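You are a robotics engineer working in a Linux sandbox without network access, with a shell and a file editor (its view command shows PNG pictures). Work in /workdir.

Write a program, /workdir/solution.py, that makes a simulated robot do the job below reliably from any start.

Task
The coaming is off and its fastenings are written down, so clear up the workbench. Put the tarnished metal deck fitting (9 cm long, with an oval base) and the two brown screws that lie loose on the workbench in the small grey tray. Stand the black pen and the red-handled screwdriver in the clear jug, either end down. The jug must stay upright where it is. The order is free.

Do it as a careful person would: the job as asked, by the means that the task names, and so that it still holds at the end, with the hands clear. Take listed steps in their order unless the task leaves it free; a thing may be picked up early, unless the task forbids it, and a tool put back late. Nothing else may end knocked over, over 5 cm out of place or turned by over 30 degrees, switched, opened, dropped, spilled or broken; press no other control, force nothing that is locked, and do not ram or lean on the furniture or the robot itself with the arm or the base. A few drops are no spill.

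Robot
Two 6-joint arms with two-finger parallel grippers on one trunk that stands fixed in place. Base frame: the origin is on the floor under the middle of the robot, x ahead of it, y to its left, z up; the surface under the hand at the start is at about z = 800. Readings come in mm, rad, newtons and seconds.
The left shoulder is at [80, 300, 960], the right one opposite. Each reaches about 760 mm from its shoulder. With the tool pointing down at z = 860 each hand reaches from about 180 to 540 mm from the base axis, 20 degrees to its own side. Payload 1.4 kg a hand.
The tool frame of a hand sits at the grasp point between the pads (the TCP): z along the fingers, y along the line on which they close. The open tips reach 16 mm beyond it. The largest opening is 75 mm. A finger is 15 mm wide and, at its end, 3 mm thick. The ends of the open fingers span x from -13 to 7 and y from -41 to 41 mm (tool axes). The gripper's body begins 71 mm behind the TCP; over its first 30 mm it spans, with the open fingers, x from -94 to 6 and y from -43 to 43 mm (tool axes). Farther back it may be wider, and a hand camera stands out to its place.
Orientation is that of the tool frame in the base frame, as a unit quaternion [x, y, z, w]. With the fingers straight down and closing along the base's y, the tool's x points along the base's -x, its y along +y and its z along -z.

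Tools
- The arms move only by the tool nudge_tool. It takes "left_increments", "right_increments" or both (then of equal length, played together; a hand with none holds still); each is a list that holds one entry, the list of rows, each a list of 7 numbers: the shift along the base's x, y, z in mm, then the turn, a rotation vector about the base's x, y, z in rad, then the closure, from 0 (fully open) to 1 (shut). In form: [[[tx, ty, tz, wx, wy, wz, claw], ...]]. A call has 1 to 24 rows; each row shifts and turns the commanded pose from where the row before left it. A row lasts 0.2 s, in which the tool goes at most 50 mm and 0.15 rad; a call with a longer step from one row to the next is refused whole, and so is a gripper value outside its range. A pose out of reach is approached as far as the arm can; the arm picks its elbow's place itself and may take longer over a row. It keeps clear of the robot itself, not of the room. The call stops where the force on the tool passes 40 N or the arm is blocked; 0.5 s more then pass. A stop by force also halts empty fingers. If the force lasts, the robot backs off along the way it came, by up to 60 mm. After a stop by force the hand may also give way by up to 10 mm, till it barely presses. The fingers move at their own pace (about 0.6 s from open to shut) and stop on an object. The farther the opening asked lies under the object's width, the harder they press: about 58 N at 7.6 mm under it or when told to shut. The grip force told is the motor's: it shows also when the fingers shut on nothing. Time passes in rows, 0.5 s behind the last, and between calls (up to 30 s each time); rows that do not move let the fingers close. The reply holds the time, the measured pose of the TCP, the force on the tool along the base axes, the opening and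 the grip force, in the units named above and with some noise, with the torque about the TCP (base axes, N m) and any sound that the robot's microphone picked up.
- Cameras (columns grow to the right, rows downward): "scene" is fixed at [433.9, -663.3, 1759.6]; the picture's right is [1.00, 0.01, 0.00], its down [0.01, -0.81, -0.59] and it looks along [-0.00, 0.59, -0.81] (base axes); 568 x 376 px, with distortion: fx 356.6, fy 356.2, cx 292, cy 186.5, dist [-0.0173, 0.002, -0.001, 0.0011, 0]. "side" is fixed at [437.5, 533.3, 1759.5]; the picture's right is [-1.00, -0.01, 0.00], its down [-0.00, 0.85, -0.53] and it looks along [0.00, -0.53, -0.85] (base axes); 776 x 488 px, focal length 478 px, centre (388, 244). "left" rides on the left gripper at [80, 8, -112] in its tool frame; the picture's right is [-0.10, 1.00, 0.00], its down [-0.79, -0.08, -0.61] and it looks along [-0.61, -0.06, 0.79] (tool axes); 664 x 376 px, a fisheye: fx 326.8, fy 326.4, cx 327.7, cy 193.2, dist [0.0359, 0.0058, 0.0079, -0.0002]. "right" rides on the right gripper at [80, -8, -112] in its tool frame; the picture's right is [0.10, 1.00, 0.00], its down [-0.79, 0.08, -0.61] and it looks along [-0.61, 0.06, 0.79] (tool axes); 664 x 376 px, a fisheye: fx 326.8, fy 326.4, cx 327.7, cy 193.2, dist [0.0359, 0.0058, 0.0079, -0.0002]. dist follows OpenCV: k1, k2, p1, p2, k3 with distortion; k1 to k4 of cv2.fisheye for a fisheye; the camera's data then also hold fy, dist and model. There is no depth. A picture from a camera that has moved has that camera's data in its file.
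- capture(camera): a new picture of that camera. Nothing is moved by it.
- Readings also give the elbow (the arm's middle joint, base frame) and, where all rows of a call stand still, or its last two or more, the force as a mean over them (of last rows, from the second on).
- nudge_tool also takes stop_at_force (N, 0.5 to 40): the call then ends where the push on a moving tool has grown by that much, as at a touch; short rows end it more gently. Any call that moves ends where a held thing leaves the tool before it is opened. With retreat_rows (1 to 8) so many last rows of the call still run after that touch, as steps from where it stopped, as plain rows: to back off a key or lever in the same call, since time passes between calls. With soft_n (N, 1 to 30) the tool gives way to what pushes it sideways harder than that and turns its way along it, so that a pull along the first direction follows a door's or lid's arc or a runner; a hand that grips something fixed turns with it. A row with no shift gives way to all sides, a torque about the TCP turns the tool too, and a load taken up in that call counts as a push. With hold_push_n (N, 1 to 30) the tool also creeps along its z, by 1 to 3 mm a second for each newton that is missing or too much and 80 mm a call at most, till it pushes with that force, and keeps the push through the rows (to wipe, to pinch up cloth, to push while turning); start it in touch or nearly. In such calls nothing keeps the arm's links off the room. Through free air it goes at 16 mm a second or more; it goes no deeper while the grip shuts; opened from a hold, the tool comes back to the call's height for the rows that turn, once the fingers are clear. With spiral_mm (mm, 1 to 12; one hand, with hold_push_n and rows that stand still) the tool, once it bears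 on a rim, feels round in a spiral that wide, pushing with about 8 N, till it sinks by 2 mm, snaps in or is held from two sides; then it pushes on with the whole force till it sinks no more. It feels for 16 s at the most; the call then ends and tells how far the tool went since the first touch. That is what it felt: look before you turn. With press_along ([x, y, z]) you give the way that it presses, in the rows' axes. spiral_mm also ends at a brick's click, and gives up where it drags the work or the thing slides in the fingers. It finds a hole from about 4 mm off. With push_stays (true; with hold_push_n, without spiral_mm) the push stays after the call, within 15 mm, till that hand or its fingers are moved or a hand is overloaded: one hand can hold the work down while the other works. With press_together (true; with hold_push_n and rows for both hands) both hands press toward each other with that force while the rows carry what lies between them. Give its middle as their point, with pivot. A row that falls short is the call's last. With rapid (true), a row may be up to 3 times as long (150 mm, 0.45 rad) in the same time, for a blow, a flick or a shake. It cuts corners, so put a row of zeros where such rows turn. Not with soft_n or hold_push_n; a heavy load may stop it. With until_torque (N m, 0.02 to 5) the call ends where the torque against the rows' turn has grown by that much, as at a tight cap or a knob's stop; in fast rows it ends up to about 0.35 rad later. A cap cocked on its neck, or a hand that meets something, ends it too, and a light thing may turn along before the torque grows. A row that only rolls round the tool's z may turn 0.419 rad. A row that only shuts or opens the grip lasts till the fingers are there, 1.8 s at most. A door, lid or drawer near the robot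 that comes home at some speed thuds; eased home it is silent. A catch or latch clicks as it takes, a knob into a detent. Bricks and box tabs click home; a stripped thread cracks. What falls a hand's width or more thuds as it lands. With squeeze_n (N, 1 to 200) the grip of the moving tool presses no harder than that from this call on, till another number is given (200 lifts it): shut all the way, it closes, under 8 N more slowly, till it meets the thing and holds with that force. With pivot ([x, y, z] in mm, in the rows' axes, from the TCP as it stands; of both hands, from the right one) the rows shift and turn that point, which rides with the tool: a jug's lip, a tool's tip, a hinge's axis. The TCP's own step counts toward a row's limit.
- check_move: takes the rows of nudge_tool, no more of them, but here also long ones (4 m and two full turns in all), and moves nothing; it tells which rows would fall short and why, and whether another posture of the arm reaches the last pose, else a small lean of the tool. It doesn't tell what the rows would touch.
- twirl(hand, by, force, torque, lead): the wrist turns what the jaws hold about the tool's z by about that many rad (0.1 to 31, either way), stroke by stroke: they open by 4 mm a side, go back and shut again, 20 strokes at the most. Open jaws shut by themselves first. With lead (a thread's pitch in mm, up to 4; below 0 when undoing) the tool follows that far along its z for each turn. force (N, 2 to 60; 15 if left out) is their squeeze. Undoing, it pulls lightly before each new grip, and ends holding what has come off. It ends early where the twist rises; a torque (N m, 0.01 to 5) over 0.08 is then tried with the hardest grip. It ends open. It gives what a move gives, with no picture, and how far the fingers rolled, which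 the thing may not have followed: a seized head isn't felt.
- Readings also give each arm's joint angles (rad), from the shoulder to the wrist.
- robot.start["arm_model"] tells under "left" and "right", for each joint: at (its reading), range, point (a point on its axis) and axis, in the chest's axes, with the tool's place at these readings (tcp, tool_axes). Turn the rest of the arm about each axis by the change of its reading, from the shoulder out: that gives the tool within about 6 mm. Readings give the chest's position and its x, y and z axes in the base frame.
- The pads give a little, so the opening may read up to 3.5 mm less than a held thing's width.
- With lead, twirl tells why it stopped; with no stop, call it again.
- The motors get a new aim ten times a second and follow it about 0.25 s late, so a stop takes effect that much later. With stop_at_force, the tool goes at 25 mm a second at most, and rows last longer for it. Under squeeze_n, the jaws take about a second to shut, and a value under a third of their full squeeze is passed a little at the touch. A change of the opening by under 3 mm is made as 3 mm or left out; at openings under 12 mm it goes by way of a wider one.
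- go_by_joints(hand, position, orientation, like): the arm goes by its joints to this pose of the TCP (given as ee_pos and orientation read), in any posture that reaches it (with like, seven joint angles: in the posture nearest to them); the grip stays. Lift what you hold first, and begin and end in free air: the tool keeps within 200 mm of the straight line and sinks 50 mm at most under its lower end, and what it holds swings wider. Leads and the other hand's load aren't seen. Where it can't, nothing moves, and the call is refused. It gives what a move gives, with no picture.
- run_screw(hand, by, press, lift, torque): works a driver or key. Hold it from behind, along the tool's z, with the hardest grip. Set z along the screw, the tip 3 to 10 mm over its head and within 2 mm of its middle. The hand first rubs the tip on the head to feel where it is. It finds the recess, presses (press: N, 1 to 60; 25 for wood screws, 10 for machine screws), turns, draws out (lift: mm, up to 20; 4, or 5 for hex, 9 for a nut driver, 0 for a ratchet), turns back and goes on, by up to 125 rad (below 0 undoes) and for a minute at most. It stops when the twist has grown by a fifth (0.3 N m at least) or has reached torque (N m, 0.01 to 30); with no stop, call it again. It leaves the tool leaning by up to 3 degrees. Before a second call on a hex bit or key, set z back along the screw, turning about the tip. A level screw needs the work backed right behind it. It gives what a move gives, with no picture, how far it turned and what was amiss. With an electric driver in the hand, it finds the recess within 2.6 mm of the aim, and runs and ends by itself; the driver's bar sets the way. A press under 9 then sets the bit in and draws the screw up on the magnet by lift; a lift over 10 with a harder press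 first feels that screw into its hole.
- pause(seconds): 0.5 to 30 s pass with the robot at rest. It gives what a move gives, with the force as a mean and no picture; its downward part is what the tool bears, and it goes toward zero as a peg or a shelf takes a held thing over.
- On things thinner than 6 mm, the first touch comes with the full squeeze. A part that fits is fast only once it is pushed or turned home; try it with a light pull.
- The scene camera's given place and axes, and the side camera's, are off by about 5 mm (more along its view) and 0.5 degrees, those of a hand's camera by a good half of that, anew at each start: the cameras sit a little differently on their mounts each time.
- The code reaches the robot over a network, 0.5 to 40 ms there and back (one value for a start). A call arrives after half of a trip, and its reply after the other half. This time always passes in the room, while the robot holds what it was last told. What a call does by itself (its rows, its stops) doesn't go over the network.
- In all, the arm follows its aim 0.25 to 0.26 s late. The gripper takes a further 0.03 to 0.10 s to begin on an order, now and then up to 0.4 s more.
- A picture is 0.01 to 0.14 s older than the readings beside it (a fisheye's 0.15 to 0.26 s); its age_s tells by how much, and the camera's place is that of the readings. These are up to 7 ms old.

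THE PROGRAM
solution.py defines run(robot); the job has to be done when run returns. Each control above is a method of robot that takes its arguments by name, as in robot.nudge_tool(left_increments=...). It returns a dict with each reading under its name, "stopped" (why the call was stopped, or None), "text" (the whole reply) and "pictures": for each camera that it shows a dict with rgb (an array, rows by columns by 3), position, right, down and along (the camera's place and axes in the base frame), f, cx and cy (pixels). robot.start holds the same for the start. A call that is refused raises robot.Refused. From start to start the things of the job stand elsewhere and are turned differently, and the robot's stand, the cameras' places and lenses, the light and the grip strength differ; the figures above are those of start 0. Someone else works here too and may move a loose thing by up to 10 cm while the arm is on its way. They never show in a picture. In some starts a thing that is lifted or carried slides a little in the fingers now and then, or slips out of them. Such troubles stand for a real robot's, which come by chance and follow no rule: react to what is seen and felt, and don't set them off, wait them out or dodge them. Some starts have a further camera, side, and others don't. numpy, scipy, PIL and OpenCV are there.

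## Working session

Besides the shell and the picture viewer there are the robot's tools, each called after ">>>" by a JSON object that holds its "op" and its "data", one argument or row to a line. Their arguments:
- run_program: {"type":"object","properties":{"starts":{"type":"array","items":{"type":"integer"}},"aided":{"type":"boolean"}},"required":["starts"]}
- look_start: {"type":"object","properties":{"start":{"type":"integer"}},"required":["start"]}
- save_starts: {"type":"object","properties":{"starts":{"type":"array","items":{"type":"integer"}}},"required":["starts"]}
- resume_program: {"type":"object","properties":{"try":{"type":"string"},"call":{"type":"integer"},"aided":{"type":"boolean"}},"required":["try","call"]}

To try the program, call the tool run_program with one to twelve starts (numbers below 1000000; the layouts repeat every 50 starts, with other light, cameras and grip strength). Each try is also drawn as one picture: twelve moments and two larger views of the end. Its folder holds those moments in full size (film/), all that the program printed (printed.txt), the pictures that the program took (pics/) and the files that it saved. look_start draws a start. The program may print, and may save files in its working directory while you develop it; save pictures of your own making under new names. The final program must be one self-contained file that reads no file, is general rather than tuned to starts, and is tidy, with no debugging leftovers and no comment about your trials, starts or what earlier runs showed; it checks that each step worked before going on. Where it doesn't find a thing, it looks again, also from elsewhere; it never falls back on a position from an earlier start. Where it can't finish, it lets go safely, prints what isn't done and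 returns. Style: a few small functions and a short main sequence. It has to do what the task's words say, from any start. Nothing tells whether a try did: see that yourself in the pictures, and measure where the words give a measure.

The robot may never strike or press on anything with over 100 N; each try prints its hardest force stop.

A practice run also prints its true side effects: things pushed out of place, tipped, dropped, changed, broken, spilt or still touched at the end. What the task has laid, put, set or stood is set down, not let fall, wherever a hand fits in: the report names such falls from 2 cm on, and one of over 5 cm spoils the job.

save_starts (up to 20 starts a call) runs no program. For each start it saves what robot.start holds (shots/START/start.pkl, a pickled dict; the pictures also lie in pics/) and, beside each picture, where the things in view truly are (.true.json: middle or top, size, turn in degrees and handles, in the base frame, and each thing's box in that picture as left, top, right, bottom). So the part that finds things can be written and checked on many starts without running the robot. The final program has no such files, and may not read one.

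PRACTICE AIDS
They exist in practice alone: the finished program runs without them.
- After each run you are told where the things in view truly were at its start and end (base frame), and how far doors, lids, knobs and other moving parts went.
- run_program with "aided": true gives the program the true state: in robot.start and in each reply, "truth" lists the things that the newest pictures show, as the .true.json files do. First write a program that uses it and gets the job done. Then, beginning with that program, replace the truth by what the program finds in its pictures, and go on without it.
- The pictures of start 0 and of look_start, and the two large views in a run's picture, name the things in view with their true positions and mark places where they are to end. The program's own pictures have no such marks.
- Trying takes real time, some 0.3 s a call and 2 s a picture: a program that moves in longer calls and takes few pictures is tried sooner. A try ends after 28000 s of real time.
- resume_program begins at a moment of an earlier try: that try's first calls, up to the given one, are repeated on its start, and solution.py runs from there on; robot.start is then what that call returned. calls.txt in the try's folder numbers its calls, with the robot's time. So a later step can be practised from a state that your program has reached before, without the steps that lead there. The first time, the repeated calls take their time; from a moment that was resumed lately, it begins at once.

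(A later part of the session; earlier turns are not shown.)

>>> {"op": "run_program", "data": {
  "starts": [4,6,7,8,9,10],
  "aided": true
}}

```text
start 4: the program ran to its end; ended at 424 s after 252 calls; force stops 1, the hardest at 40 N; side effects: none; picture: runs/012_start4/film.png
truly, at the start (base frame, mm): red screwdriver middle [433.0, -294.0, 813.0], turned -149.0 degrees; measuring jug middle [645.0, -50.0, 872.0], turned 0.0 degrees; black pen middle [704.0, -274.0, 806.0], turned 54.0 degrees; old bronze screw middle [429.0, 89.0, 805.0], turned -80.0 degrees; screw tray middle [552.0, 194.0, 816.0], turned 94.0 degrees; old bronze screw middle [434.0, 291.0, 805.0], turned 173.0 degrees; fairlead middle [704.0, 210.0, 820.0], turned -131.0 degrees; spare pack release button middle [573.0, -390.0, 825.0], slid to -0.0 (shut 0.0, open 4.0); battery pack middle [630.0, -390.0, 822.0], turned 180.0 degrees; wooden wedge middle [670.0, 340.0, 809.0], turned -180.0 degrees; wooden wedge middle [670.0, 386.0, 809.0], turned -180.0 degrees; wooden wedge middle [670.0, 432.0, 809.0], turned -180.0 degrees; battery charger middle [660.0, -535.0, 824.0], turned 90.0 degrees; aft toe rail middle [788.0, 293.0, 819.0], turned 90.0 degrees; forward toe rail middle [788.0, -352.0, 819.0], turned 90.0 degrees; battery charger cord middle [658.0, -657.0, 811.0]
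truly, at the end (base frame, mm): red screwdriver middle [626.0, -50.0, 854.0], turned 129.0 degrees; measuring jug middle [644.0, -50.0, 872.0], turned 0.0 degrees; black pen middle [633.0, -32.0, 853.0], turned 163.0 degrees; old bronze screw middle [562.0, 239.0, 808.0], turned -71.0 degrees; screw tray middle [549.0, 194.0, 816.0], turned 94.0 degrees; old bronze screw middle [551.0, 224.0, 808.0], turned 93.0 degrees; fairlead middle [560.0, 187.0, 828.0], turned 96.0 degrees; spare pack release button middle [573.0, -390.0, 825.0], slid to -0.0 (shut 0.0, open 4.0); battery pack middle [630.0, -390.0, 822.0], turned 180.0 degrees; wooden wedge middle [670.0, 432.0, 809.0], turned -180.0 degrees; wooden wedge middle [670.0, 386.0, 809.0], turned -180.0 degrees; battery charger middle [660.0, -535.0, 824.0], turned 90.0 degrees; wooden wedge middle [670.0, 340.0, 809.0], turned -180.0 degrees; battery charger plug middle [645.0, -698.0, 875.0], turned -180.0 degrees
truly, parts that move: spare pack release button slides from 0 (shut) to 4 (open) mm: -0 at the start, -0 to -0 on the way, -0 at the end
stopped in row 2 (right hand): the force on the tool passed its limit at 40 N (the readings are from after the stop); the commanded pose is now the measured one

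start 6: the program ran to its end; ended at 341 s after 208 calls; force stops 0; side effects: none; picture: runs/012_start6/film.png
truly, at the start (base frame, mm): red screwdriver middle [376.0, -241.0, 813.0], turned 127.0 degrees; measuring jug middle [618.0, -182.0, 872.0], turned 5.0 degrees; black pen middle [487.0, -167.0, 806.0], turned 108.0 degrees; old bronze screw middle [422.0, 140.0, 805.0], turned -161.0 degrees; screw tray middle [465.0, 286.0, 816.0], turned 156.0 degrees; old bronze screw middle [445.0, 183.0, 805.0], turned 64.0 degrees; fairlead middle [712.0, 164.0, 820.0], turned 43.0 degrees; spare pack release button middle [573.0, -390.0, 825.0], slid to -0.0 (shut 0.0, open 4.0); battery pack middle [630.0, -390.0, 822.0], turned 180.0 degrees; wooden wedge middle [670.0, 340.0, 809.0], turned -180.0 degrees; wooden wedge middle [670.0, 386.0, 809.0], turned -180.0 degrees; wooden wedge middle [670.0, 432.0, 809.0], turned -180.0 degrees; battery charger middle [660.0, -535.0, 824.0], turned 90.0 degrees; aft toe rail middle [788.0, 293.0, 819.0], turned 90.0 degrees; forward toe rail middle [788.0, -352.0, 819.0], turned 90.0 degrees
truly, at the end (base frame, mm): red screwdriver middle [625.0, -175.0, 868.0], turned -158.0 degrees; measuring jug middle [618.0, -182.0, 872.0], turned 5.0 degrees; black pen middle [602.0, -191.0, 849.0], turned -166.0 degrees; old bronze screw middle [441.0, 313.0, 809.0], turned 159.0 degrees; screw tray middle [465.0, 286.0, 816.0], turned 156.0 degrees; fairlead middle [468.0, 289.0, 830.0], turned -24.0 degrees; spare pack release button middle [573.0, -390.0, 825.0], slid to -0.0 (shut 0.0, open 4.0); battery pack middle [630.0, -390.0, 822.0], turned 180.0 degrees; wooden wedge middle [670.0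, 432.0, 809.0], turned -180.0 degrees; wooden wedge middle [670.0, 386.0, 809.0], turned -180.0 degrees; battery charger middle [660.0, -535.0, 824.0], turned 90.0 degrees; wooden wedge middle [670.0, 340.0, 809.0], turned -180.0 degrees
truly, parts that move: spare pack release button slides from 0 (shut) to 4 (open) mm: -0 at the start, -0 to -0 on the way, -0 at the end; sheet winch turns from 0 (shut) to 360 (open) degrees: 0 at the start, 0 to 0 on the way, 0 at the end

start 7: the program ran to its end; ended at 500 s after 289 calls; force stops 0; side effects: none; picture: runs/012_start7/film.png
truly, at the start (base frame, mm): red screwdriver middle [418.0, -237.0, 813.0], turned -71.0 degrees; measuring jug middle [495.0, -50.0, 872.0], turned 0.0 degrees; black pen middle [542.0, -266.0, 806.0], turned -49.0 degrees; old bronze screw middle [270.0, 44.0, 805.0], turned 115.0 degrees; screw tray middle [394.0, 206.0, 816.0], turned -109.0 degrees; old bronze screw middle [233.0, 159.0, 805.0], turned 15.0 degrees; fairlead middle [518.0, 143.0, 820.0], turned 95.0 degrees; spare pack release button middle [423.0, -390.0, 825.0], slid to -0.0 (shut 0.0, open 4.0); battery pack middle [480.0, -390.0, 822.0], turned 180.0 degrees; wooden wedge middle [520.0, 340.0, 809.0], turned -180.0 degrees; wooden wedge middle [520.0, 386.0, 809.0], turned -180.0 degrees; wooden wedge middle [520.0, 432.0, 809.0], turned -180.0 degrees; aft toe rail middle [638.0, 293.0, 819.0], turned 90.0 degrees; forward toe rail middle [638.0, -352.0, 819.0], turned 90.0 degrees; battery charger middle [510.0, -535.0, 824.0], turned 90.0 degrees; sanding block middle [705.0, 310.0, 815.0], turned 92.0 degrees
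truly, at the end (base frame, mm): red screwdriver middle [473.0, -39.0, 856.0], turned -157.0 degrees; measuring jug middle [495.0, -50.0, 872.0], turned 0.0 degrees; black pen middle [483.0, -55.0, 850.0], turned 9.0 degrees; screw tray middle [391.0, 208.0, 816.0], turned -108.0 degrees; old bronze screw middle [389.0, 237.0, 807.0], turned 76.0 degrees; fairlead middle [394.0, 209.0, 827.0], turned -102.0 degrees; spare pack release button middle [423.0, -390.0, 825.0], slid to -0.0 (shut 0.0, open 4.0); battery pack middle [480.0, -390.0, 822.0], turned 180.0 degrees; wooden wedge middle [520.0, 432.0, 809.0], turned -180.0 degrees; wooden wedge middle [520.0, 386.0, 809.0], turned -180.0 degrees; battery charger middle [510.0, -535.0, 824.0], turned 90.0 degrees; wooden wedge middle [520.0, 340.0, 809.0], turned -180.0 degrees; battery charger plug middle [495.0, -698.0, 875.0], turned -180.0 degrees; battery charger cord middle [508.0, -657.0, 811.0]; forward toe rail middle [638.0, -352.0, 819.0], turned 90.0 degrees; aft toe rail middle [638.0, 293.0, 819.0], turned 90.0 degrees
truly, parts that move: spare pack release button slides from 0 (shut) to 4 (open) mm: -0 at the start, -0 to -0 on the way, -0 at the end
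the screwdriver has slipped out

start 8: the program ran to its end; ended at 477 s after 261 calls; force stops 0; side effects: none; picture: runs/012_start8/film.png
truly, at the start (base frame, mm): red screwdriver middle [438.0, -203.0, 813.0], turned -84.0 degrees; measuring jug middle [539.0, -31.0, 872.0], turned 89.0 degrees; black pen middle [602.0, -178.0, 806.0], turned -157.0 degrees; old bronze screw middle [454.0, 95.0, 805.0], turned -150.0 degrees; screw tray middle [446.0, 327.0, 816.0], turned -127.0 degrees; old bronze screw middle [340.0, 257.0, 805.0], turned -122.0 degrees; fairlead middle [672.0, 146.0, 820.0], turned -78.0 degrees; spare pack release button middle [523.0, -390.0, 825.0], slid to -0.0 (shut 0.0, open 4.0); battery pack middle [580.0, -390.0, 822.0], turned 180.0 degrees; wooden wedge middle [620.0, 340.0, 809.0], turned -180.0 degrees; wooden wedge middle [620.0, 386.0, 809.0], turned -180.0 degrees; wooden wedge middle [620.0, 432.0, 809.0], turned -180.0 degrees; battery charger middle [610.0, -535.0, 824.0], turned 90.0 degrees; aft toe rail middle [738.0, 293.0, 819.0], turned 90.0 degrees; forward toe rail middle [738.0, -352.0, 819.0], turned 90.0 degrees; sanding block middle [805.0, 310.0, 815.0], turned 92.0 degrees
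truly, at the end (base frame, mm): red screwdriver middle [562.0, -52.0, 868.0], turned -173.0 degrees; measuring jug middle [539.0, -31.0, 872.0], turned 89.0 degrees; black pen middle [567.0, -32.0, 867.0], turned 17.0 degrees; old bronze screw middle [468.0, 351.0, 807.0], turned 144.0 degrees; screw tray middle [445.0, 321.0, 816.0], turned -126.0 degrees; old bronze screw middle [448.0, 336.0, 808.0], turned 151.0 degrees; fairlead middle [672.0, 146.0, 820.0], turned -78.0 degrees; spare pack release button middle [523.0, -390.0, 825.0], slid to -0.0 (shut 0.0, open 4.0); battery pack middle [580.0, -390.0, 822.0], turned 180.0 degrees; wooden wedge middle [620.0, 432.0, 809.0], turned -180.0 degrees; wooden wedge middle [620.0, 386.0, 809.0], turned -180.0 degrees; battery charger middle [610.0, -535.0, 824.0], turned 90.0 degrees; wooden wedge middle [620.0, 340.0, 809.0], turned -180.0 degrees; battery charger plug middle [595.0, -698.0, 875.0], turned -180.0 degrees; battery charger cord middle [608.0, -657.0, 811.0]
truly, parts that move: spare pack release button slides from 0 (shut) to 4 (open) mm: -0 at the start, -0 to -0 on the way, -0 at the end
there is no good grip on the fitting
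there is no good grip on the fitting
there is no good grip on the fitting
there is no good grip on the fitting
there is no good grip on the fitting
there is no good grip on the fitting
there is no good grip on the fitting
there is no good grip on the fitting
there is no good grip on the fitting
there is no good grip on the fitting
there is no good grip on the fitting
there is no good grip on the fitting
there is no good grip on the fitting
there is no good grip on the fitting
there is no good grip on the fitting
not done: ['fitting']

start 9: the program ran to its end; ended at 415 s after 248 calls; force stops 0; side effects: none; picture: runs/012_start9/film.png
truly, at the start (base frame, mm): red screwdriver middle [496.0, -219.0, 813.0], turned -85.0 degrees; measuring jug middle [578.0, -17.0, 872.0], turned -98.0 degrees; black pen middle [604.0, -174.0, 806.0], turned 180.0 degrees; old bronze screw middle [385.0, 122.0, 805.0], turned 175.0 degrees; screw tray middle [480.0, 222.0, 816.0], turned -35.0 degrees; old bronze screw middle [386.0, 47.0, 805.0], turned 30.0 degrees; fairlead middle [660.0, 189.0, 820.0], turned -137.0 degrees; spare pack release button middle [523.0, -390.0, 825.0], slid to -0.0 (shut 0.0, open 4.0); battery pack middle [580.0, -390.0, 822.0], turned 180.0 degrees; wooden wedge middle [620.0, 340.0, 809.0], turned -180.0 degrees; wooden wedge middle [620.0, 386.0, 809.0], turned -180.0 degrees; wooden wedge middle [620.0, 432.0, 809.0], turned -180.0 degrees; battery charger middle [610.0, -535.0, 824.0], turned 90.0 degrees; aft toe rail middle [738.0, 293.0, 819.0], turned 90.0 degrees; forward toe rail middle [738.0, -352.0, 819.0], turned 90.0 degrees; sanding block middle [805.0, 310.0, 815.0], turned 92.0 degrees
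truly, at the end (base frame, mm): red screwdriver middle [576.0, -1.0, 857.0], turned -131.0 degrees; measuring jug middle [581.0, -15.0, 872.0], turned -100.0 degrees; black pen middle [594.0, 5.0, 848.0], turned 93.0 degrees; old bronze screw middle [453.0, 247.0, 808.0], turned 140.0 degrees; screw tray middle [479.0, 224.0, 816.0], turned -36.0 degrees; old bronze screw middle [428.0, 227.0, 807.0], turned -65.0 degrees; fairlead middle [495.0, 219.0, 824.0], turned 99.0 degrees; spare pack release button middle [523.0, -390.0, 825.0], slid to -0.0 (shut 0.0, open 4.0); battery pack middle [580.0, -390.0, 822.0], turned 180.0 degrees; wooden wedge middle [620.0, 432.0, 809.0], turned -180.0 degrees; wooden wedge middle [620.0, 386.0, 809.0], turned -180.0 degrees; battery charger middle [610.0, -535.0, 824.0], turned 90.0 degrees; wooden wedge middle [620.0, 340.0, 809.0], turned -180.0 degrees; battery charger plug middle [595.0, -698.0, 875.0], turned -180.0 degrees; battery charger cord middle [608.0, -657.0, 811.0]
truly, parts that move: spare pack release button slides from 0 (shut) to 4 (open) mm: -0 at the start, -0 to -0 on the way, -0 at the end

start 10: the program ran to its end; ended at 397 s after 246 calls; force stops 0; side effects: jug tipped; jug was pushed out of place; picture: runs/012_start10/film.png
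truly, at the start (base frame, mm): red screwdriver middle [388.0, -166.0, 813.0], turned 125.0 degrees; measuring jug middle [596.0, -90.0, 872.0], turned -86.0 degrees; black pen middle [478.0, -331.0, 806.0], turned -112.0 degrees; old bronze screw middle [401.0, 83.0, 805.0], turned -24.0 degrees; screw tray middle [529.0, 194.0, 816.0], turned 103.0 degrees; old bronze screw middle [348.0, 225.0, 805.0], turned 3.0 degrees; fairlead middle [666.0, 235.0, 820.0], turned -72.0 degrees; spare pack release button middle [523.0, -340.0, 825.0], slid to -0.0 (shut 0.0, open 4.0); battery pack middle [580.0, -340.0, 822.0], turned 180.0 degrees; wooden wedge middle [620.0, 390.0, 809.0], turned -180.0 degrees; wooden wedge middle [620.0, 436.0, 809.0], turned -180.0 degrees; battery charger middle [610.0, -485.0, 824.0], turned 90.0 degrees; wooden wedge middle [620.0, 482.0, 809.0], turned -180.0 degrees; forward toe rail middle [738.0, -302.0, 819.0], turned 90.0 degrees; aft toe rail middle [738.0, 343.0, 819.0], turned 90.0 degrees; battery charger cord middle [608.0, -607.0, 811.0]
truly, at the end (base frame, mm): red screwdriver middle [436.0, -304.0, 813.0], turned -72.0 degrees; measuring jug middle [526.0, -219.0, 857.0], turned 16.0 degrees; black pen middle [520.0, -266.0, 808.0], turned -85.0 degrees; old bronze screw middle [528.0, 227.0, 808.0], turned -78.0 degrees; screw tray middle [527.0, 193.0, 816.0], turned 103.0 degrees; old bronze screw middle [535.0, 235.0, 807.0], turned -81.0 degrees; fairlead middle [666.0, 235.0, 820.0], turned -72.0 degrees; spare pack release button middle [533.0, -333.0, 825.0], slid to -0.0 (shut 0.0, open 4.0); battery pack middle [590.0, -339.0, 822.0], turned 174.0 degrees; wooden wedge middle [620.0, 436.0, 809.0],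 turned -180.0 degrees; battery charger middle [610.0, -485.0, 824.0], turned 90.0 degrees; wooden wedge middle [620.0, 482.0, 809.0], turned -180.0 degrees; wooden wedge middle [620.0, 390.0, 809.0], turned -180.0 degrees; battery charger plug middle [595.0, -648.0, 875.0], turned -180.0 degrees; battery charger cord middle [608.0, -607.0, 811.0]
truly, parts that move: spare pack release button slides from 0 (shut) to 4 (open) mm: -0 at the start, -0 to -0 on the way, -0 at the end
there is no good grip on the fitting
there is no good grip on the fitting
there is no good grip on the fitting
there is no good grip on the fitting
there is no good grip on the fitting
the jug isn't where it was
not done: ['fitting', 'screwdriver']
```

```bash
cd /workdir; python3 ev.py 012_start{4,6,7,8,9} | grep -v "no good grip" | cut -c1-135; echo == 10; grep -v "no good grip" runs/012_start10/events.txt | awk '$1>140 && $1<345' | cut -c1-135; grep -h "maxrss" runs/012*/events.txt
```

```text
== 012_start4
  43.1 find pen v0 0.42 (706,-273|52) off(2,1,178) z806 
  67.8 find screw v12 0.82 (428,83|100) off(-1,-6,0) z805 reg 0.5deg 2.1mm
  86.2   held v13 screw w 8.4 true centre in planned frame [ 9. -0. -2.]
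 146.5 find fitting v16 0.86 (707,208|34) off(3,-2,-15) z820 reg 0.8deg 5.4mm
 163.0   LAG [-11.   1. -32.] [1. 3. 0.]
 163.0   route free 15 (15,56)
 231.4 plan_pick pen right (675,-304,819|h47 t26 l-20) open 52 OnBench [8432.1, 23.7]
 239.1   touch high 15.7 miss [2.1 0.5] [-0.  -0.6  0. ] Fz 2.7 w 52.0
 247.3 TROUBLE follow stopped in row 2 (right hand): the force on the tool passed its limit at 40 N (the readings are from after the st
 254.7 TEXT heard: thud
 267.9 find pen v20 0.73 (474,-123|-49) off(-6,3,-0) z807 reg 0.3deg 1.0mm
 293.0 plan_put InJug (651,-41,929|h22 t63 l-0) 3.1 clear 10
 304.1   touch high 9.2 miss [2.4 2.1] [ 0.9 -1.6  0.2] Fz 3.4 w 10.0
 368.6 plan_put InJug (628,-45,932|h20 t60 l0) 8.8 clear 6
 379.5   touch high 14.2 miss [3.5 1.6] [ 1.  -2.1 -0.3] Fz 2.3 w 25.3
 422.5 find tray v26 0.55 (551,194|95) off(2,0,1) z816 
 422.5 end cpu 107
== 012_start6
 143.9 plan_pick fitting left (687,154,819|h16 t43 l-12) open 74 OnBench [25.4, 23.0]
 154.5   touch high 10.8 miss [ 0.7 -0.6] [ 0.4 -0.4  0.3] Fz 6.5 w 75.0
 160.4 plan_put OnBench (430,24,821|h-79 t42 l-12) 10.3 clear 52
 169.5   touch high 14.7 miss [ 2.6 -1.4] [-0.6 -0.3 -0.1] Fz 2.3 w 11.5
 201.6 plan_put InTray (460,289,822|h-26 t9 l1) 8.5 clear 10
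 209.4   touch high 8.8 miss [ 2. -2.] [ 0.  -0.3  0.1] Fz 3.8 w 29.8
 339.4 end cpu 97
== 012_start7
  42.6 find screw v0 0.61 (264,47|115) off(-6,3,-0) z805 
  67.1 find screw v12 0.84 (261,35|117) off(-9,-9,2) z805 reg 1.3deg 4.1mm
  86.8   held v13 screw w 3.7 true centre in planned frame [  2.   3. -12.]
 108.0   route free 14 (41,14)
 178.8 plan_put InTray (385,198,822|h72 t9 l-1) 8.1 clear 10
 187.1   touch high 3.9 miss [ 5.1 -1.6] [-0.  -1.5 -0.3] Fz 2.4 w 29.3
 305.7 TEXT heard: thud
 308.6   held v22 screwdriver w 0.0 true centre in planned frame [  43.   79. -100.]
 313.1 TROUBLE put the screwdriver has slipped out
 499.3 end cpu 139
== 012_start8
 142.3    MOVED screw tray [445. 321. 816.] by 6
 142.3 find fitting v16 0.57 (673,153|86) off(1,7,-16) z820 reg 0.8deg 6.5mm
 268.1 plan_put InJug (557,-48,929|h0 t54 l-3) 6.0 clear 12
 280.3   touch high 7.7 miss [3.3 1.4] [ 1.2 -2.2 -0.4] Fz 3.8 w 26.4
 348.0 find fitting v34 0.62 (674,153|89) off(2,7,-13) z820 reg 0.1deg 2.5mm
 426.1 find fitting v47 0.61 (674,152|86) off(2,6,-16) z820 reg 0.2deg 0.7mm
 476.0 end cpu 184
== 012_start9
 137.4 find fitting v16 0.68 (659,183|26) off(-1,-6,-17) z820 reg 0.6deg 3.4mm
 154.6   route free 15 (15,56)
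 154.6 plan_put OnBench (430,394,817|h58 t39 l-2) 10.2 clear 42
 164.2   touch high 1.9 miss [5.7 0.3] [ 0.  -1.6  0.2] Fz 3.4 w 29.2
 279.3 plan_put InJug (592,2,931|h32 t59 l-1) 1.9 clear 12
 289.8   touch high 6.6 miss [4.  0.7] [ 0.9 -1.5  0.3] Fz 3.4 w 12.4
 360.3 find jug v24 0.48 (571,3|-11) off(-9,4,0) z872 reg 0.9deg 4.1mm
 360.3 plan_put InJug (583,12,931|h31 t59 l0) 6.1 clear 10
 370.7   touch high 10.8 miss [-0.2 -1. ] [ 0.5 -0.7 -0.3] Fz 2.5 w 25.2
 414.3 end cpu 101
== 10
 148.5    MOVED old bronze screw [535. 235. 807.] by 9
 148.5 find pen v16 0.81 (475,-336|67) off(-3,-5,-1) z806 reg 0.3deg 2.5mm
 148.5 plan_pick pen right (452,-391,817|h-109 t-23 l-0) open 49 InJug [2.3, 12.7]
 157.1   touch high 1.6 miss [ 0.7 -0.8] [ 0.1 -0.  -0. ] Fz 4.5 w 48.7
 158.5   grip 24 -> w 23.9 f 1
 160.0   resink z 818.4
 161.3   grip 0 -> w 12.7 f 56
 163.0   rose w 12.7 z 883
 163.0 plan_put InJug (613,-72,931|h20 t54 l-0) 0.0 clear 17
 170.3    MOVED black pen [468. -17. 923.] by 335
 170.3   held v17 pen w 12.7 true centre in planned frame [-0.  7. -6.]
 170.3 find jug v17 0.42 (600,-78|-11) off(5,-4,0) z872 reg 1.2deg 4.4mm
 170.3 plan_put InJug (616,-73,931|h18 t54 l0) 0.1 clear 17
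 180.8   touch high 10.0 miss [2.8 0.8] [ 0.9 -1.5  0.2] Fz 3.3 w 12.7
 180.8    MOVED black pen [624. -71. 869.] by 174
 180.8   landed pen true-est [  5.   1. -11.] z 869.0 tilt 80
 182.2   grip 27 -> w 26.6 f 0
 184.9   rose w 26.6 z 1105
 184.9 plan_pick screwdriver right (419,-219,818|h-49 t-23 l3) open 66 InJug [8.6, 12.2]
 191.1    MOVED black pen [629. -71. 868.] by 5
 191.1 find screwdriver v18 1.24 (388,-169|126) off(0,-3,1) z813 reg 0.7deg 1.7mm
 191.1 plan_pick screwdriver right (423,-217,818|h-46 t-22 l4) open 66 InJug [8.9, 12.2]
 199.8   touch high -1.1 miss [ 1.2 -0.8] [ 0. -0. -0.] Fz 3.6 w 65.8
 201.1   grip 38 -> w 37.9 f 0
 202.7   resink z 815.0
 204.0   grip 0 -> w 25.6 f 56
 205.7   rose w 25.6 z 878
 205.7 plan_put InJug (620,-74,930|h10 t56 l-0) 6.1 clear 13
 211.4    MOVED red screwdriver [ 527. -211.  922.] by 182
 211.4   held v19 screwdriver w 25.4 true centre in planned frame [ 8. -4. -5.]
 211.4 find jug v19 0.44 (598,-76|-11) off(3,-2,0) z872 reg 0.5deg 3.0mm
 211.4 plan_put InJug (615,-65,931|h35 t56 l-0) 6.1 clear 13
 219.7   touch high 19.2 miss [3.9 4.1] [ 1.  -1.9  0.4] Fz 0.9 w 25.4
 219.7    MOVED red screwdriver [619. -64. 870.] by 181
 219.7    MOVED measuring jug [604. -86. 873.] by 9
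 219.7    MOVED black pen [638. -67. 868.] by 10
 219.7   landed screwdriver true-est [  4.  -1. -20.] z 870.0 tilt 81
 222.4   rose w 25.4 z 1123
 222.4 plan_put InJug (611,-65,929|h28 t54 l2) 5.7 clear 12
 227.6    MOVED red screwdriver [467.  -4. 952.] by 183
 227.6    MOVED measuring jug [524.   1. 893.] by 118
 227.6    MOVED black pen [504.  25. 868.] by 78
 227.6   held v20 screwdriver w 25.4 true centre in planned frame [ 8.  1. -5.]
 227.6 find jug v20 0.03 (603,-87|-11) off(90,-100,0) z893 reg 0.3deg 2.1mm
 230.9    MOVED red screwdriver [400. -40. 988.] by 84
 230.9    MOVED measuring jug [472. -98. 848.] by 121
 230.9    MOVED black pen [430. -92. 810.] by 141
 230.9   held v21 screwdriver w 25.4 true centre in planned frame [ 7.  1. -6.]
 230.9 find jug v21 0.29 (581,-49|-11) off(114,34,0) z848 reg 0.3deg 1.8mm
 233.8    MOVED red screwdriver [431.  -1. 911.] by 55
 233.8   held v22 screwdriver w 25.4 true centre in planned frame [ 6.  1. -4.]
 233.8 find jug v22 0.23 (600,-64|-11) off(133,19,0) z848 reg 0.4deg 1.8mm
 237.1    MOVED red screwdriver [384.   2. 981.] by 45
 237.1   held v23 screwdriver w 25.4 true centre in planned frame [ 6.  1. -6.]
 237.1 find jug v23 0.31 (587,-67|-11) off(120,16,0) z848 reg 0.2deg 1.1mm
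 237.1 TROUBLE inspect the jug isn't where it was
 237.1 plan_put OnBench (402,-256,818|h106 t-22 l4) 12.2 clear 48
 249.8   touch high -0.8 miss [14.1  7.1] [ 1.8 -2.4  1.2] Fz 5.7 w 25.2
 249.8    MOVED red screwdriver [ 437. -309.  832.] by 152
 249.8    MOVED measuring jug [ 519. -221.  857.] by 132
 249.8    MOVED black pen [ 513. -268.  808.] by 72
 249.8    MOVED spare pack release button [ 533. -333.  825.] by 12
 249.8    MOVED battery pack [ 589. -339.  822.] by 9
 249.8   landed screwdriver true-est [ 4. -3. 21.] z 832.0 tilt 17
 251.2   grip 39 -> w 39.1 f 0
 252.9   rose w 39.2 z 888
 260.8    MOVED red screwdriver [ 436. -304.  813.] by 20
 260.8    MOVED measuring jug [ 526. -219.  857.] by 7
 260.8    MOVED black pen [ 520. -266.  808.] by 7
 291.3 find tray v24 0.45 (463,190|89) off(-64,-3,-14) z816 
 291.3 find screwdriver v24 0.61 (432,-305|-74) off(-4,-1,-2) z813 
 291.3 find jug v24 0.17 (389,-30|-11) off(-122,193,-0) z857 
 291.3 find fitting v24 0.19 (494,-196|92) off(-172,-431,-16) z820 
 291.3 find pen v24 0.06 (285,-3|-91) done 
 291.3 find screw v24 0.09 (283,456|92) done 
 291.3 find screw v24 0.09 (283,456|92) done 
 342.6 find tray v36 0.43 (461,190|89) off(-66,-3,-14) z816 
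 342.6 find screwdriver v36 0.63 (432,-305|-74) off(-4,-1,-2) z813 
 342.6 find jug v36 0.17 (390,-29|-11) off(-121,194,-0) z857 
 342.6 find fitting v36 0.18 (492,-197|92) off(-174,-432,-16) z820 
 342.6 find pen v36 0.06 (285,-8|-91) done 
 342.6 find screw v36 0.09 (283,457|92) done 
 342.6 find screw v36 0.09 (283,457|92) done 
 396.2 maxrss 390
 422.5 maxrss 342
 339.4 maxrss 337
 499.3 maxrss 371
 476.0 maxrss 397
 414.3 maxrss 338
```

```bash
cd /workdir; ls; cat build.sh; wc -l src/*.py hooks.py
```

```text
ba.py
build.sh
cache
cache2
cam.py
data.py
dev.py
devtruth.py
ev.py
fake.py
fitcam.py
hooks.py
kin.py
mont.py
mos.py
o1.txt
o2.txt
ortho.py
pics
probe1.py
probe2.py
probe3.py
probe_base.py
runs
s1.py
s2.py
s3.py
shots
solution.py
src
start0
stats.py
sub.py
t1.py
t10.py
t11.py
t12.py
t13.py
t14.py
t15.py
t16.py
t2.py
t20.py
t3.py
t4.py
t5.py
t6.py
t7.py
t8.py
t9.py
truth.py
v
vis.py
#!/bin/sh
cd /workdir; cat src/a_geo.py src/b_view.py src/c_find.py src/d_plan.py src/e_act.py > solution.py
[ "$1" = final ] || cat hooks.py >> solution.py
  148 src/a_geo.py
  160 src/b_view.py
  105 src/c_find.py
  192 src/d_plan.py
  290 src/e_act.py
  102 hooks.py
  997 total
```

```bash
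cd /workdir; cat src/a_geo.py src/b_view.py
```

```text
"""Clear the workbench: fitting and screws into the tray, pen and screwdriver into the jug.

Lengths are in mm and angles in rad; poses are 4x4 frames in the robot's base frame.
"""
from dataclasses import dataclass
from itertools import product

import cv2
import numpy as np
from scipy import ndimage
from scipy.linalg import block_diag
from scipy.spatial.distance import cdist
from scipy.spatial.transform import Rotation

BENCH = 800.0
CORNER, SPAN = np.array([120.0, -780.0]), np.array([900.0, 1560.0])  # the mapped area
SIDE = {"left": 1, "right": -1}
UPPER, FORE, FORE_BEND, WRIST, HAND = 264.0, 252.2, 0.2402, 74.0, np.array([44.0, 0.0, 166.4])
LIMITS = np.array([[-2.4, -1.53, 0.45, -1.535, -1.535, -2.059], [2.4, 2.059, 3.054, 1.535, 1.535, 2.059]])
CAMERA = np.array([80.0, 0.0, -112.0])  # in the tool's frame
RANDOM = np.random.default_rng(0)


@dataclass(eq=False)
class Thing:
    """Its frame lies in the middle of its axis, `level` over its underside, with x toward the tip (the jug's handle)."""
    kind: str
    length: float
    width: float
    level: float
    goal: "Thing" = None
    pose: np.ndarray = None
    done: bool = False
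    lost: bool = True  # its pose, if it has one, is only where it was seen last


class Trouble(Exception):
    """A step that didn't work."""


def require(condition, problem):
    if not condition:
        raise Trouble(problem)


# ---------------------------------------------------------------- geometry

def frame(x=0, y=0, z=0, yaw=0, lean=0, pitch=0):
    """Frames shifted to x, y, z and then turned about their z, x and y."""
    values = np.stack(np.broadcast_arrays(x, y, z, yaw, lean, pitch), -1).astype(float)
    flat = values.reshape(-1, 6)
    frames = np.tile(np.eye(4), (len(flat), 1, 1))
    frames[:, :3, 3], frames[:, :3, :3] = flat[:, :3], Rotation.from_euler("ZXY", flat[:, 3:]).as_matrix()
    return frames.reshape(*values.shape[:-1], 4, 4)


def tool(x, y, z, heading=0, tilt=0, lean=0):
    """Tool poses: fingers down, then tilted to point along the heading, away from the camera."""
    return frame(x, y, z, heading, lean, np.pi - tilt)


def carry(frames, points):
    return np.asarray(points) @ frames[..., :3, :3].swapaxes(-1, -2) + frames[..., None, :3, 3]


def offset(frames, change):
    """Frames turned about their own origin (rotation vector) and shifted, both in base axes."""
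    moved = frames.copy()
    moved[..., :3, :3] = Rotation.from_rotvec(change[..., :3]).as_matrix() @ frames[..., :3, :3]
    moved[..., :3, 3] += change[..., 3:]
    return moved


def change(start, end):
    return np.r_[Rotation.from_matrix(end[:3, :3] @ start[:3, :3].T).as_rotvec(), end[:3, 3] - start[:3, 3]]


def apart(start, end):
    """The way from one pose to another: its shift, or what its turn is worth."""
    step = change(start, end)
    return max(350 * np.linalg.norm(step[:3]), np.linalg.norm(step[3:]))


def even_steps(corners, pace):
    """Evenly spaced poses from the first corner through the others, at most a pace apart."""
    legs = list(zip(corners, corners[1:]))
    marks = np.cumsum([0, *(apart(*leg) + 1e-6 for leg in legs)])
    places = np.interp(np.linspace(0, marks[-1], int(marks[-1] / pace) + 2)[1:], marks, range(len(marks)))
    return [offset(corners[i], (place - i) * change(*legs[i])) for place, i in zip(places, np.int32(np.ceil(places) - 1))]


def along(corners, step):
    """Points at most a step apart on the line through the corners."""
    parts = [np.linspace(a, b, int(np.linalg.norm(np.subtract(a, b)[:3]) / step) + 2)[1:]
             for a, b in zip(corners, corners[1:])]
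    return np.concatenate([corners[:1], *parts])


def tool_at(hand, joints):
    q = np.moveaxis(joints, -1, 0)
    elbow = frame(60, 300 * SIDE[hand], 960, q[0]) @ frame(20, pitch=q[1]) @ frame(z=UPPER, pitch=q[2] - FORE_BEND)
    wrist = elbow @ frame(z=FORE, pitch=q[3] + FORE_BEND) @ frame(z=WRIST, lean=q[4])
    return wrist @ frame(yaw=q[5]) @ frame(*HAND)


def solve(hand, poses):
    """Joint angles for tool poses; out of reach, the elbow comes out straight, beyond its limit."""
    x, y, z = np.moveaxis(carry(poses, [-HAND])[..., 0, :] - [60, 300 * SIDE[hand], 960], -1, 0)
    yaw = np.arctan2(y, x)
    turn = frame(yaw=-yaw) @ poses
    pitch = np.arctan2(turn[..., 0, 2], turn[..., 2, 2]) % (2 * np.pi)
    out, up = np.hypot(x, y) - 20 - WRIST * np.sin(pitch), z - WRIST * np.cos(pitch)
    stretch = (out**2 + up**2 - UPPER**2 - FORE**2) / (2 * UPPER * FORE)
    bend = np.arccos(np.clip(stretch, -1, 1)) - np.maximum(stretch - 1, 0)
    shoulder = np.arctan2(out, up) - np.arctan2(FORE * np.sin(bend), UPPER + FORE * np.cos(bend))
    return np.stack([yaw, shoulder, bend + FORE_BEND, pitch - shoulder - bend - FORE_BEND,
                     -np.arcsin(np.clip(turn[..., 1, 2], -1, 1)), np.arctan2(turn[..., 1, 0], turn[..., 1, 1])], -1)


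def slack(joints):
    return np.minimum(joints - LIMITS[0], LIMITS[1] - joints).min(-1)


def carry_balls(frames, balls):
    points = carry(frames, balls[..., :3])
    return np.concatenate([points, np.broadcast_to(balls[..., 3:], (*points.shape[:-1], 1))], -1)


def hand_outline():
    """Balls (x, y, z, radius) on the fingers' edges, the gripper's body, the camera and the wrist."""
    x, z = along([(6, -71), (6, 16), (-6, 16), (-13, 8), (-48, -36), (-70, -46), (-94, -51)], 9).T
    back = np.interp(z, [-52, -5, 16], [24, 7, 3])
    fingers = np.concatenate([np.c_[x, y, z, 0 * x] for y in (back, -back, back / 20, -back / 20)])
    corners = (1, 38), (1, -38), (-89, -38), (-89, 38), (1, 38)
    body = [along([(x, y, z, 5) for x, y in corners], 13) for z in (-76, -96)]
    camera = along([(0, 0, -115, 12), (75, 0, -122, 12), (94, 0, -122, 26)], 15)
    return np.concatenate([fingers, *body, camera, [(-44, 0, z, 40) for z in (-115, -140, -166, -200, -240)]])


HAND_BALLS, SIDE_MOTOR = hand_outline(), np.array([(-40, 0, 0, 40), (-70, 0, 0, 44), (-65, 0, -35, 38)])


def hand_balls(poses, joints, opening):
    """The hand's outline at these tool poses. The motor at the wrist's side doesn't turn with the last joint."""
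    fingers = np.sign(HAND_BALLS[:, 1]) * (HAND_BALLS[:, 3] == 0)
    balls = HAND_BALLS + np.multiply.outer(opening, np.outer(fingers, [0, 0.5, 0, 0]))
    wrist = poses @ frame(*-HAND, -joints[..., 5])
    return np.concatenate([carry_balls(poses, balls), carry_balls(wrist, SIDE_MOTOR)], -2)


# ---------------------------------------------------------------- pictures

def grid(cell, z, corner=CORNER, span=SPAN):
    x, y = np.meshgrid(*(np.arange(c, c + s, cell) for c, s in zip(corner, span)), indexing="ij")
    return np.stack([x, y, np.full(x.shape, z)], -1).astype(np.float32)


def ramp(value, zero, one):
    return np.clip((value - zero) / (one - zero), 0, 1)


class View:
    """A picture and its camera's place, set right by an error: a turn about the pivot, and a shift."""

    def __init__(self, picture, hand=None, joints=None, opening=0, error=np.zeros(6)):
        self.picture, self.hand, self.joints = picture, hand, joints
        self.smooth = cv2.GaussianBlur(picture["rgb"], (0, 0), 0.7)
        self.clear = np.full(self.smooth.shape[:2], 255, np.uint8)
        self.pivot = tool_at(hand, joints)[:3, 3] if hand else np.array(picture["position"], float)
        if hand:
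            self.correct(np.zeros(6))
            self.hide_gripper(tool_at(hand, joints), opening / 2)
        self.correct(error)
        wood, seen = self.sample(self.smooth, grid(6, BENCH, (330, -500), (290, 1000)))
        self.wood = np.log(np.median(wood[seen] if seen.any() else wood[0], 0) + 8).astype(np.float32)
        self.find_marks()

    def correct(self, error):
        turn = Rotation.from_rotvec(error[:3]).as_matrix()
        self.error = error
        self.axes = np.array([self.picture[axis] for axis in ("right", "down", "along")]) @ turn.T
        self.eye = self.pivot + turn @ (self.picture["position"] - self.pivot) + error[3:]

    def project(self, points):
        lens, k = self.picture, self.picture.get("dist", np.zeros(5))
        x, y, z = np.moveaxis((points - self.eye) @ self.axes.T, -1, 0)
        if lens.get("model") == "fisheye":
            r = np.hypot(x, y) + 1e-9
            angle = np.minimum(np.arctan2(r, z), 1.6)
            x, y = [x, y] * (angle * np.polyval([*k[3::-1], 1], angle**2) / r)
        else:
            x, y = np.clip([x, y] / np.maximum(z, 1), -1.5, 1.5)
            r2 = x * x + y * y
            radial = np.polyval([k[4], k[1], k[0], 1], r2) + 2 * k[2] * y + 2 * k[3] * x
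            x, y = x * radial + k[3] * r2, y * radial + k[2] * r2
        return np.stack([lens["f"] * x + lens["cx"], lens.get("fy", lens["f"]) * y + lens["cy"]], -1).astype(np.float32)

    def hide_gripper(self, pose, gap):
        finger = (7, 17, 3), (-7, 17, 3), (7, -5, 7), (7, -52, 24), (-60, -40, 3), (7, -71, 24)
        parts = [[(x, side * y, z) for x, z, back in finger for y in (gap, gap + back)] for side in (1, -1)]
        for part in [*parts, list(product((7, -94), (-45, -20, 0, 20, 45), (-50, -71)))]:
            cv2.fillConvexPoly(self.clear, cv2.convexHull(self.project(carry(pose, part)).round().astype(np.int32)), 0)
        self.clear = cv2.erode(self.clear, np.ones((15, 15)))

    def sample(self, image, points):
        """The image's values at these points in the room, and which of them are in sight."""
        pixels = self.project(points)
        return cv2.remap(image, pixels, None, cv2.INTER_LINEAR), cv2.remap(self.clear, pixels, None, cv2.INTER_LINEAR) == 255

    def find_marks(self):
        """Marks on the bench top, seen as from straight above: their rays and their looks."""
        grey, seen = self.sample(cv2.cvtColor(self.picture["rgb"], cv2.COLOR_RGB2GRAY), grid(1.5, BENCH))
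        shade, seen = np.log(grey + np.float32(15)), seen.astype(np.uint8)
        mean = cv2.GaussianBlur(shade * seen, (0, 0), 20) / (cv2.GaussianBlur(np.float32(seen), (0, 0), 20) + 1e-6)
        flat = np.clip(128 + 160.0 * seen * (shade - mean), 0, 255).astype(np.uint8)
        sift = cv2.SIFT_create(1500, contrastThreshold=0.012)
        marks = list({mark.pt: mark for mark in sift.detect(flat, cv2.erode(seen, np.ones((13, 13))))}.values())
        for mark in marks:
            mark.angle = 0
        marks, self.looks = sift.compute(flat, marks)
        spots = np.reshape([(*(CORNER + 1.5 * np.flip(mark.pt)), BENCH) for mark in marks], (-1, 3))
        self.rays = (spots - self.eye) @ self.axes.T
        odd = cv2.blur(self.cue("odd", grid(3, BENCH))[0], (7, 7))
        self.flat = ramp(odd[tuple(((spots[:, :2] - CORNER) / 3).astype(int).T)], 0.1, 0.02)

    def cue(self, name, points):
        """How the colours at these points differ from the bench's wood, in sun or shade, and which are in sight."""
        colours, seen = self.sample(self.smooth, points)
        red, green, blue = np.moveaxis(np.log(colours + np.float32(8)) - self.wood, -1, 0)
        light = (red + green + blue) / 3
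        pale, olive = blue - red + light / 2, green - (red + blue) / 2
        cues = {
            "pale": lambda: np.clip(3 * pale, -0.5, 1),
            "blue": lambda: ramp(np.maximum(pale, blue - red - 0.15), 0.1, 0.3),
            "red": lambda: ramp(red - green, 0.3, 0.7),
            "olive": lambda: np.clip(olive / 0.06, -1, 1),
            "cold": lambda: blue - red,
            "black": lambda: ramp(light, -0.35, -0.8) * ramp(blue - red, -0.1, 0.15),
            "brown": lambda: ramp(pale, -0.12, -0.45) * ramp(red - green, 0.6, 0.4),
            "odd": lambda: ramp(np.hypot(np.hypot(pale / 0.2, olive / 0.045), 3 * ramp(light, -0.3, -0.9)), 0.6, 1.4)}
        return cues[name](), seen

    def footing(self):
        """Where the marks lie on the bench, their rays' slopes, and how the error moves them."""
        rays = self.rays @ self.axes
        slope = rays[:, :2] / -rays[:, 2:]
        spots = self.eye[:2] + slope * (self.eye[2] - BENCH)
        lever = np.c_[spots, np.full(len(spots), BENCH)] - self.pivot
        moves = np.concatenate([np.cross(np.eye(3), lever[:, None]), np.tile(np.eye(3), (len(spots), 1, 1))], 1)
        return spots, slope, moves[..., :2] + moves[..., 2:] * slope[:, None]


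def error_link(first, second):
    """Covariance of a hand's errors in two sets of postures: offsets in its joints, and a part that drifts."""
    def offsets(q):
        arm = frame(yaw=q[:, 0])[:, :3, :3]
        wrist = (frame(yaw=q[:, 0], pitch=q[:, 1:4].sum(1)) @ frame(lean=q[:, 4]))[:, :3, :3]
        modes = np.zeros((len(q), 6, 7))
        modes[:, :3, :4] = np.stack([arm[..., 2], arm[..., 1], wrist[..., 0], wrist[..., 2]], -1) * [0.014, 0.04, 0.03, 0.045]
        modes[:, 3:, 4:] = 2.5 * arm
        return modes.reshape(-1, 7)
    drift = np.kron(np.exp(-2 * cdist(first, second, "sqeuclidean")), np.diag(np.repeat([0.01, 2.5], 3)**2))
    return offsets(first) @ offsets(second).T + drift


def error_covariance(views):
    covariance = block_diag(*[np.diag(np.repeat([0.006, 1.0] if view.hand else [0.007, 4.0], 3)**2) for view in views])
    for hand in {view.hand for view in views} - {None}:
        own = np.repeat([view.hand == hand for view in views], 6)
        joints = np.array([view.joints for view in views if view.hand == hand])
        covariance[np.ix_(own, own)] += error_link(joints, joints)
    return covariance


def match(a, b, window):
    if min(len(a.rays), len(b.rays)) < 2:
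        return np.zeros((2, 0), int)
    unlike = (a.looks**2).sum(1)[:, None] + (b.looks**2).sum(1) - 2 * a.looks @ b.looks.T
    unlike[cdist(a.footing()[0], b.footing()[0]) > window] = 600**2
    i, j = np.arange(len(unlike)), unlike.argmin(1)
    best, second = np.partition(unlike, 1, axis=1)[:, :2].T
    good = (unlike.argmin(0)[j] == i) & (best < 0.75**2 * second) & (best < 280**2)
    return i[good], j[good]


def register(views, known=(), window=60):
    """Set the views' errors so that their marks meet on the bench, and meet those of the known views."""
    every, n = [*views, *known], 6 * len(views)
    pairs = [(a, b, *match(every[a], every[b], window)) for a in range(len(views)) for b in range(a + 1, len(every))]
    prior, fixed = np.linalg.inv(error_covariance(every)), [view.footing() for view in known]
    for scale in np.geomspace(window / 3, 1.5, 20):
        spots, slopes, moves = zip(*[view.footing() for view in views], *fixed)
        errors = np.concatenate([view.error for view in every])
        normal, gradient = prior.copy(), prior @ errors
        for a, b, i, j in pairs:
            # A mark above the bench misses only along the parallax, so the miss across it is weighed first.
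            parallax = slopes[a][i] - slopes[b][j] + 1e-6
            parallax /= np.linalg.norm(parallax, axis=1, keepdims=True)
            ways = np.stack([parallax[:, ::-1] * [1, -1], parallax], 1)
            miss = np.einsum("nwk,nk->nw", ways, spots[a][i] - spots[b][j])
            weight = np.cumprod(1 / (1 + (miss / scale)**2)**2, axis=1) / (2.5 + scale / 3)**2
            weight[:, 1] *= np.maximum(every[a].flat[i] * every[b].flat[j], ramp(scale, 4, 12))
            effect = np.einsum("nwk,npk->nwp", ways, np.concatenate([moves[a][i], -moves[b][j]], 1))
            both = np.r_[6 * a:6 * a + 6, 6 * b:6 * b + 6]
            normal[np.ix_(both, both)] += np.einsum("nwp,nw,nwq->pq", effect, weight, effect)
            gradient[both] += np.einsum("nwp,nw->p", effect, weight * miss)
        for view, error in zip(views, (errors[:n] - np.linalg.solve(normal[:n, :n], gradient[:n])).reshape(-1, 6)):
            view.correct(error)
```

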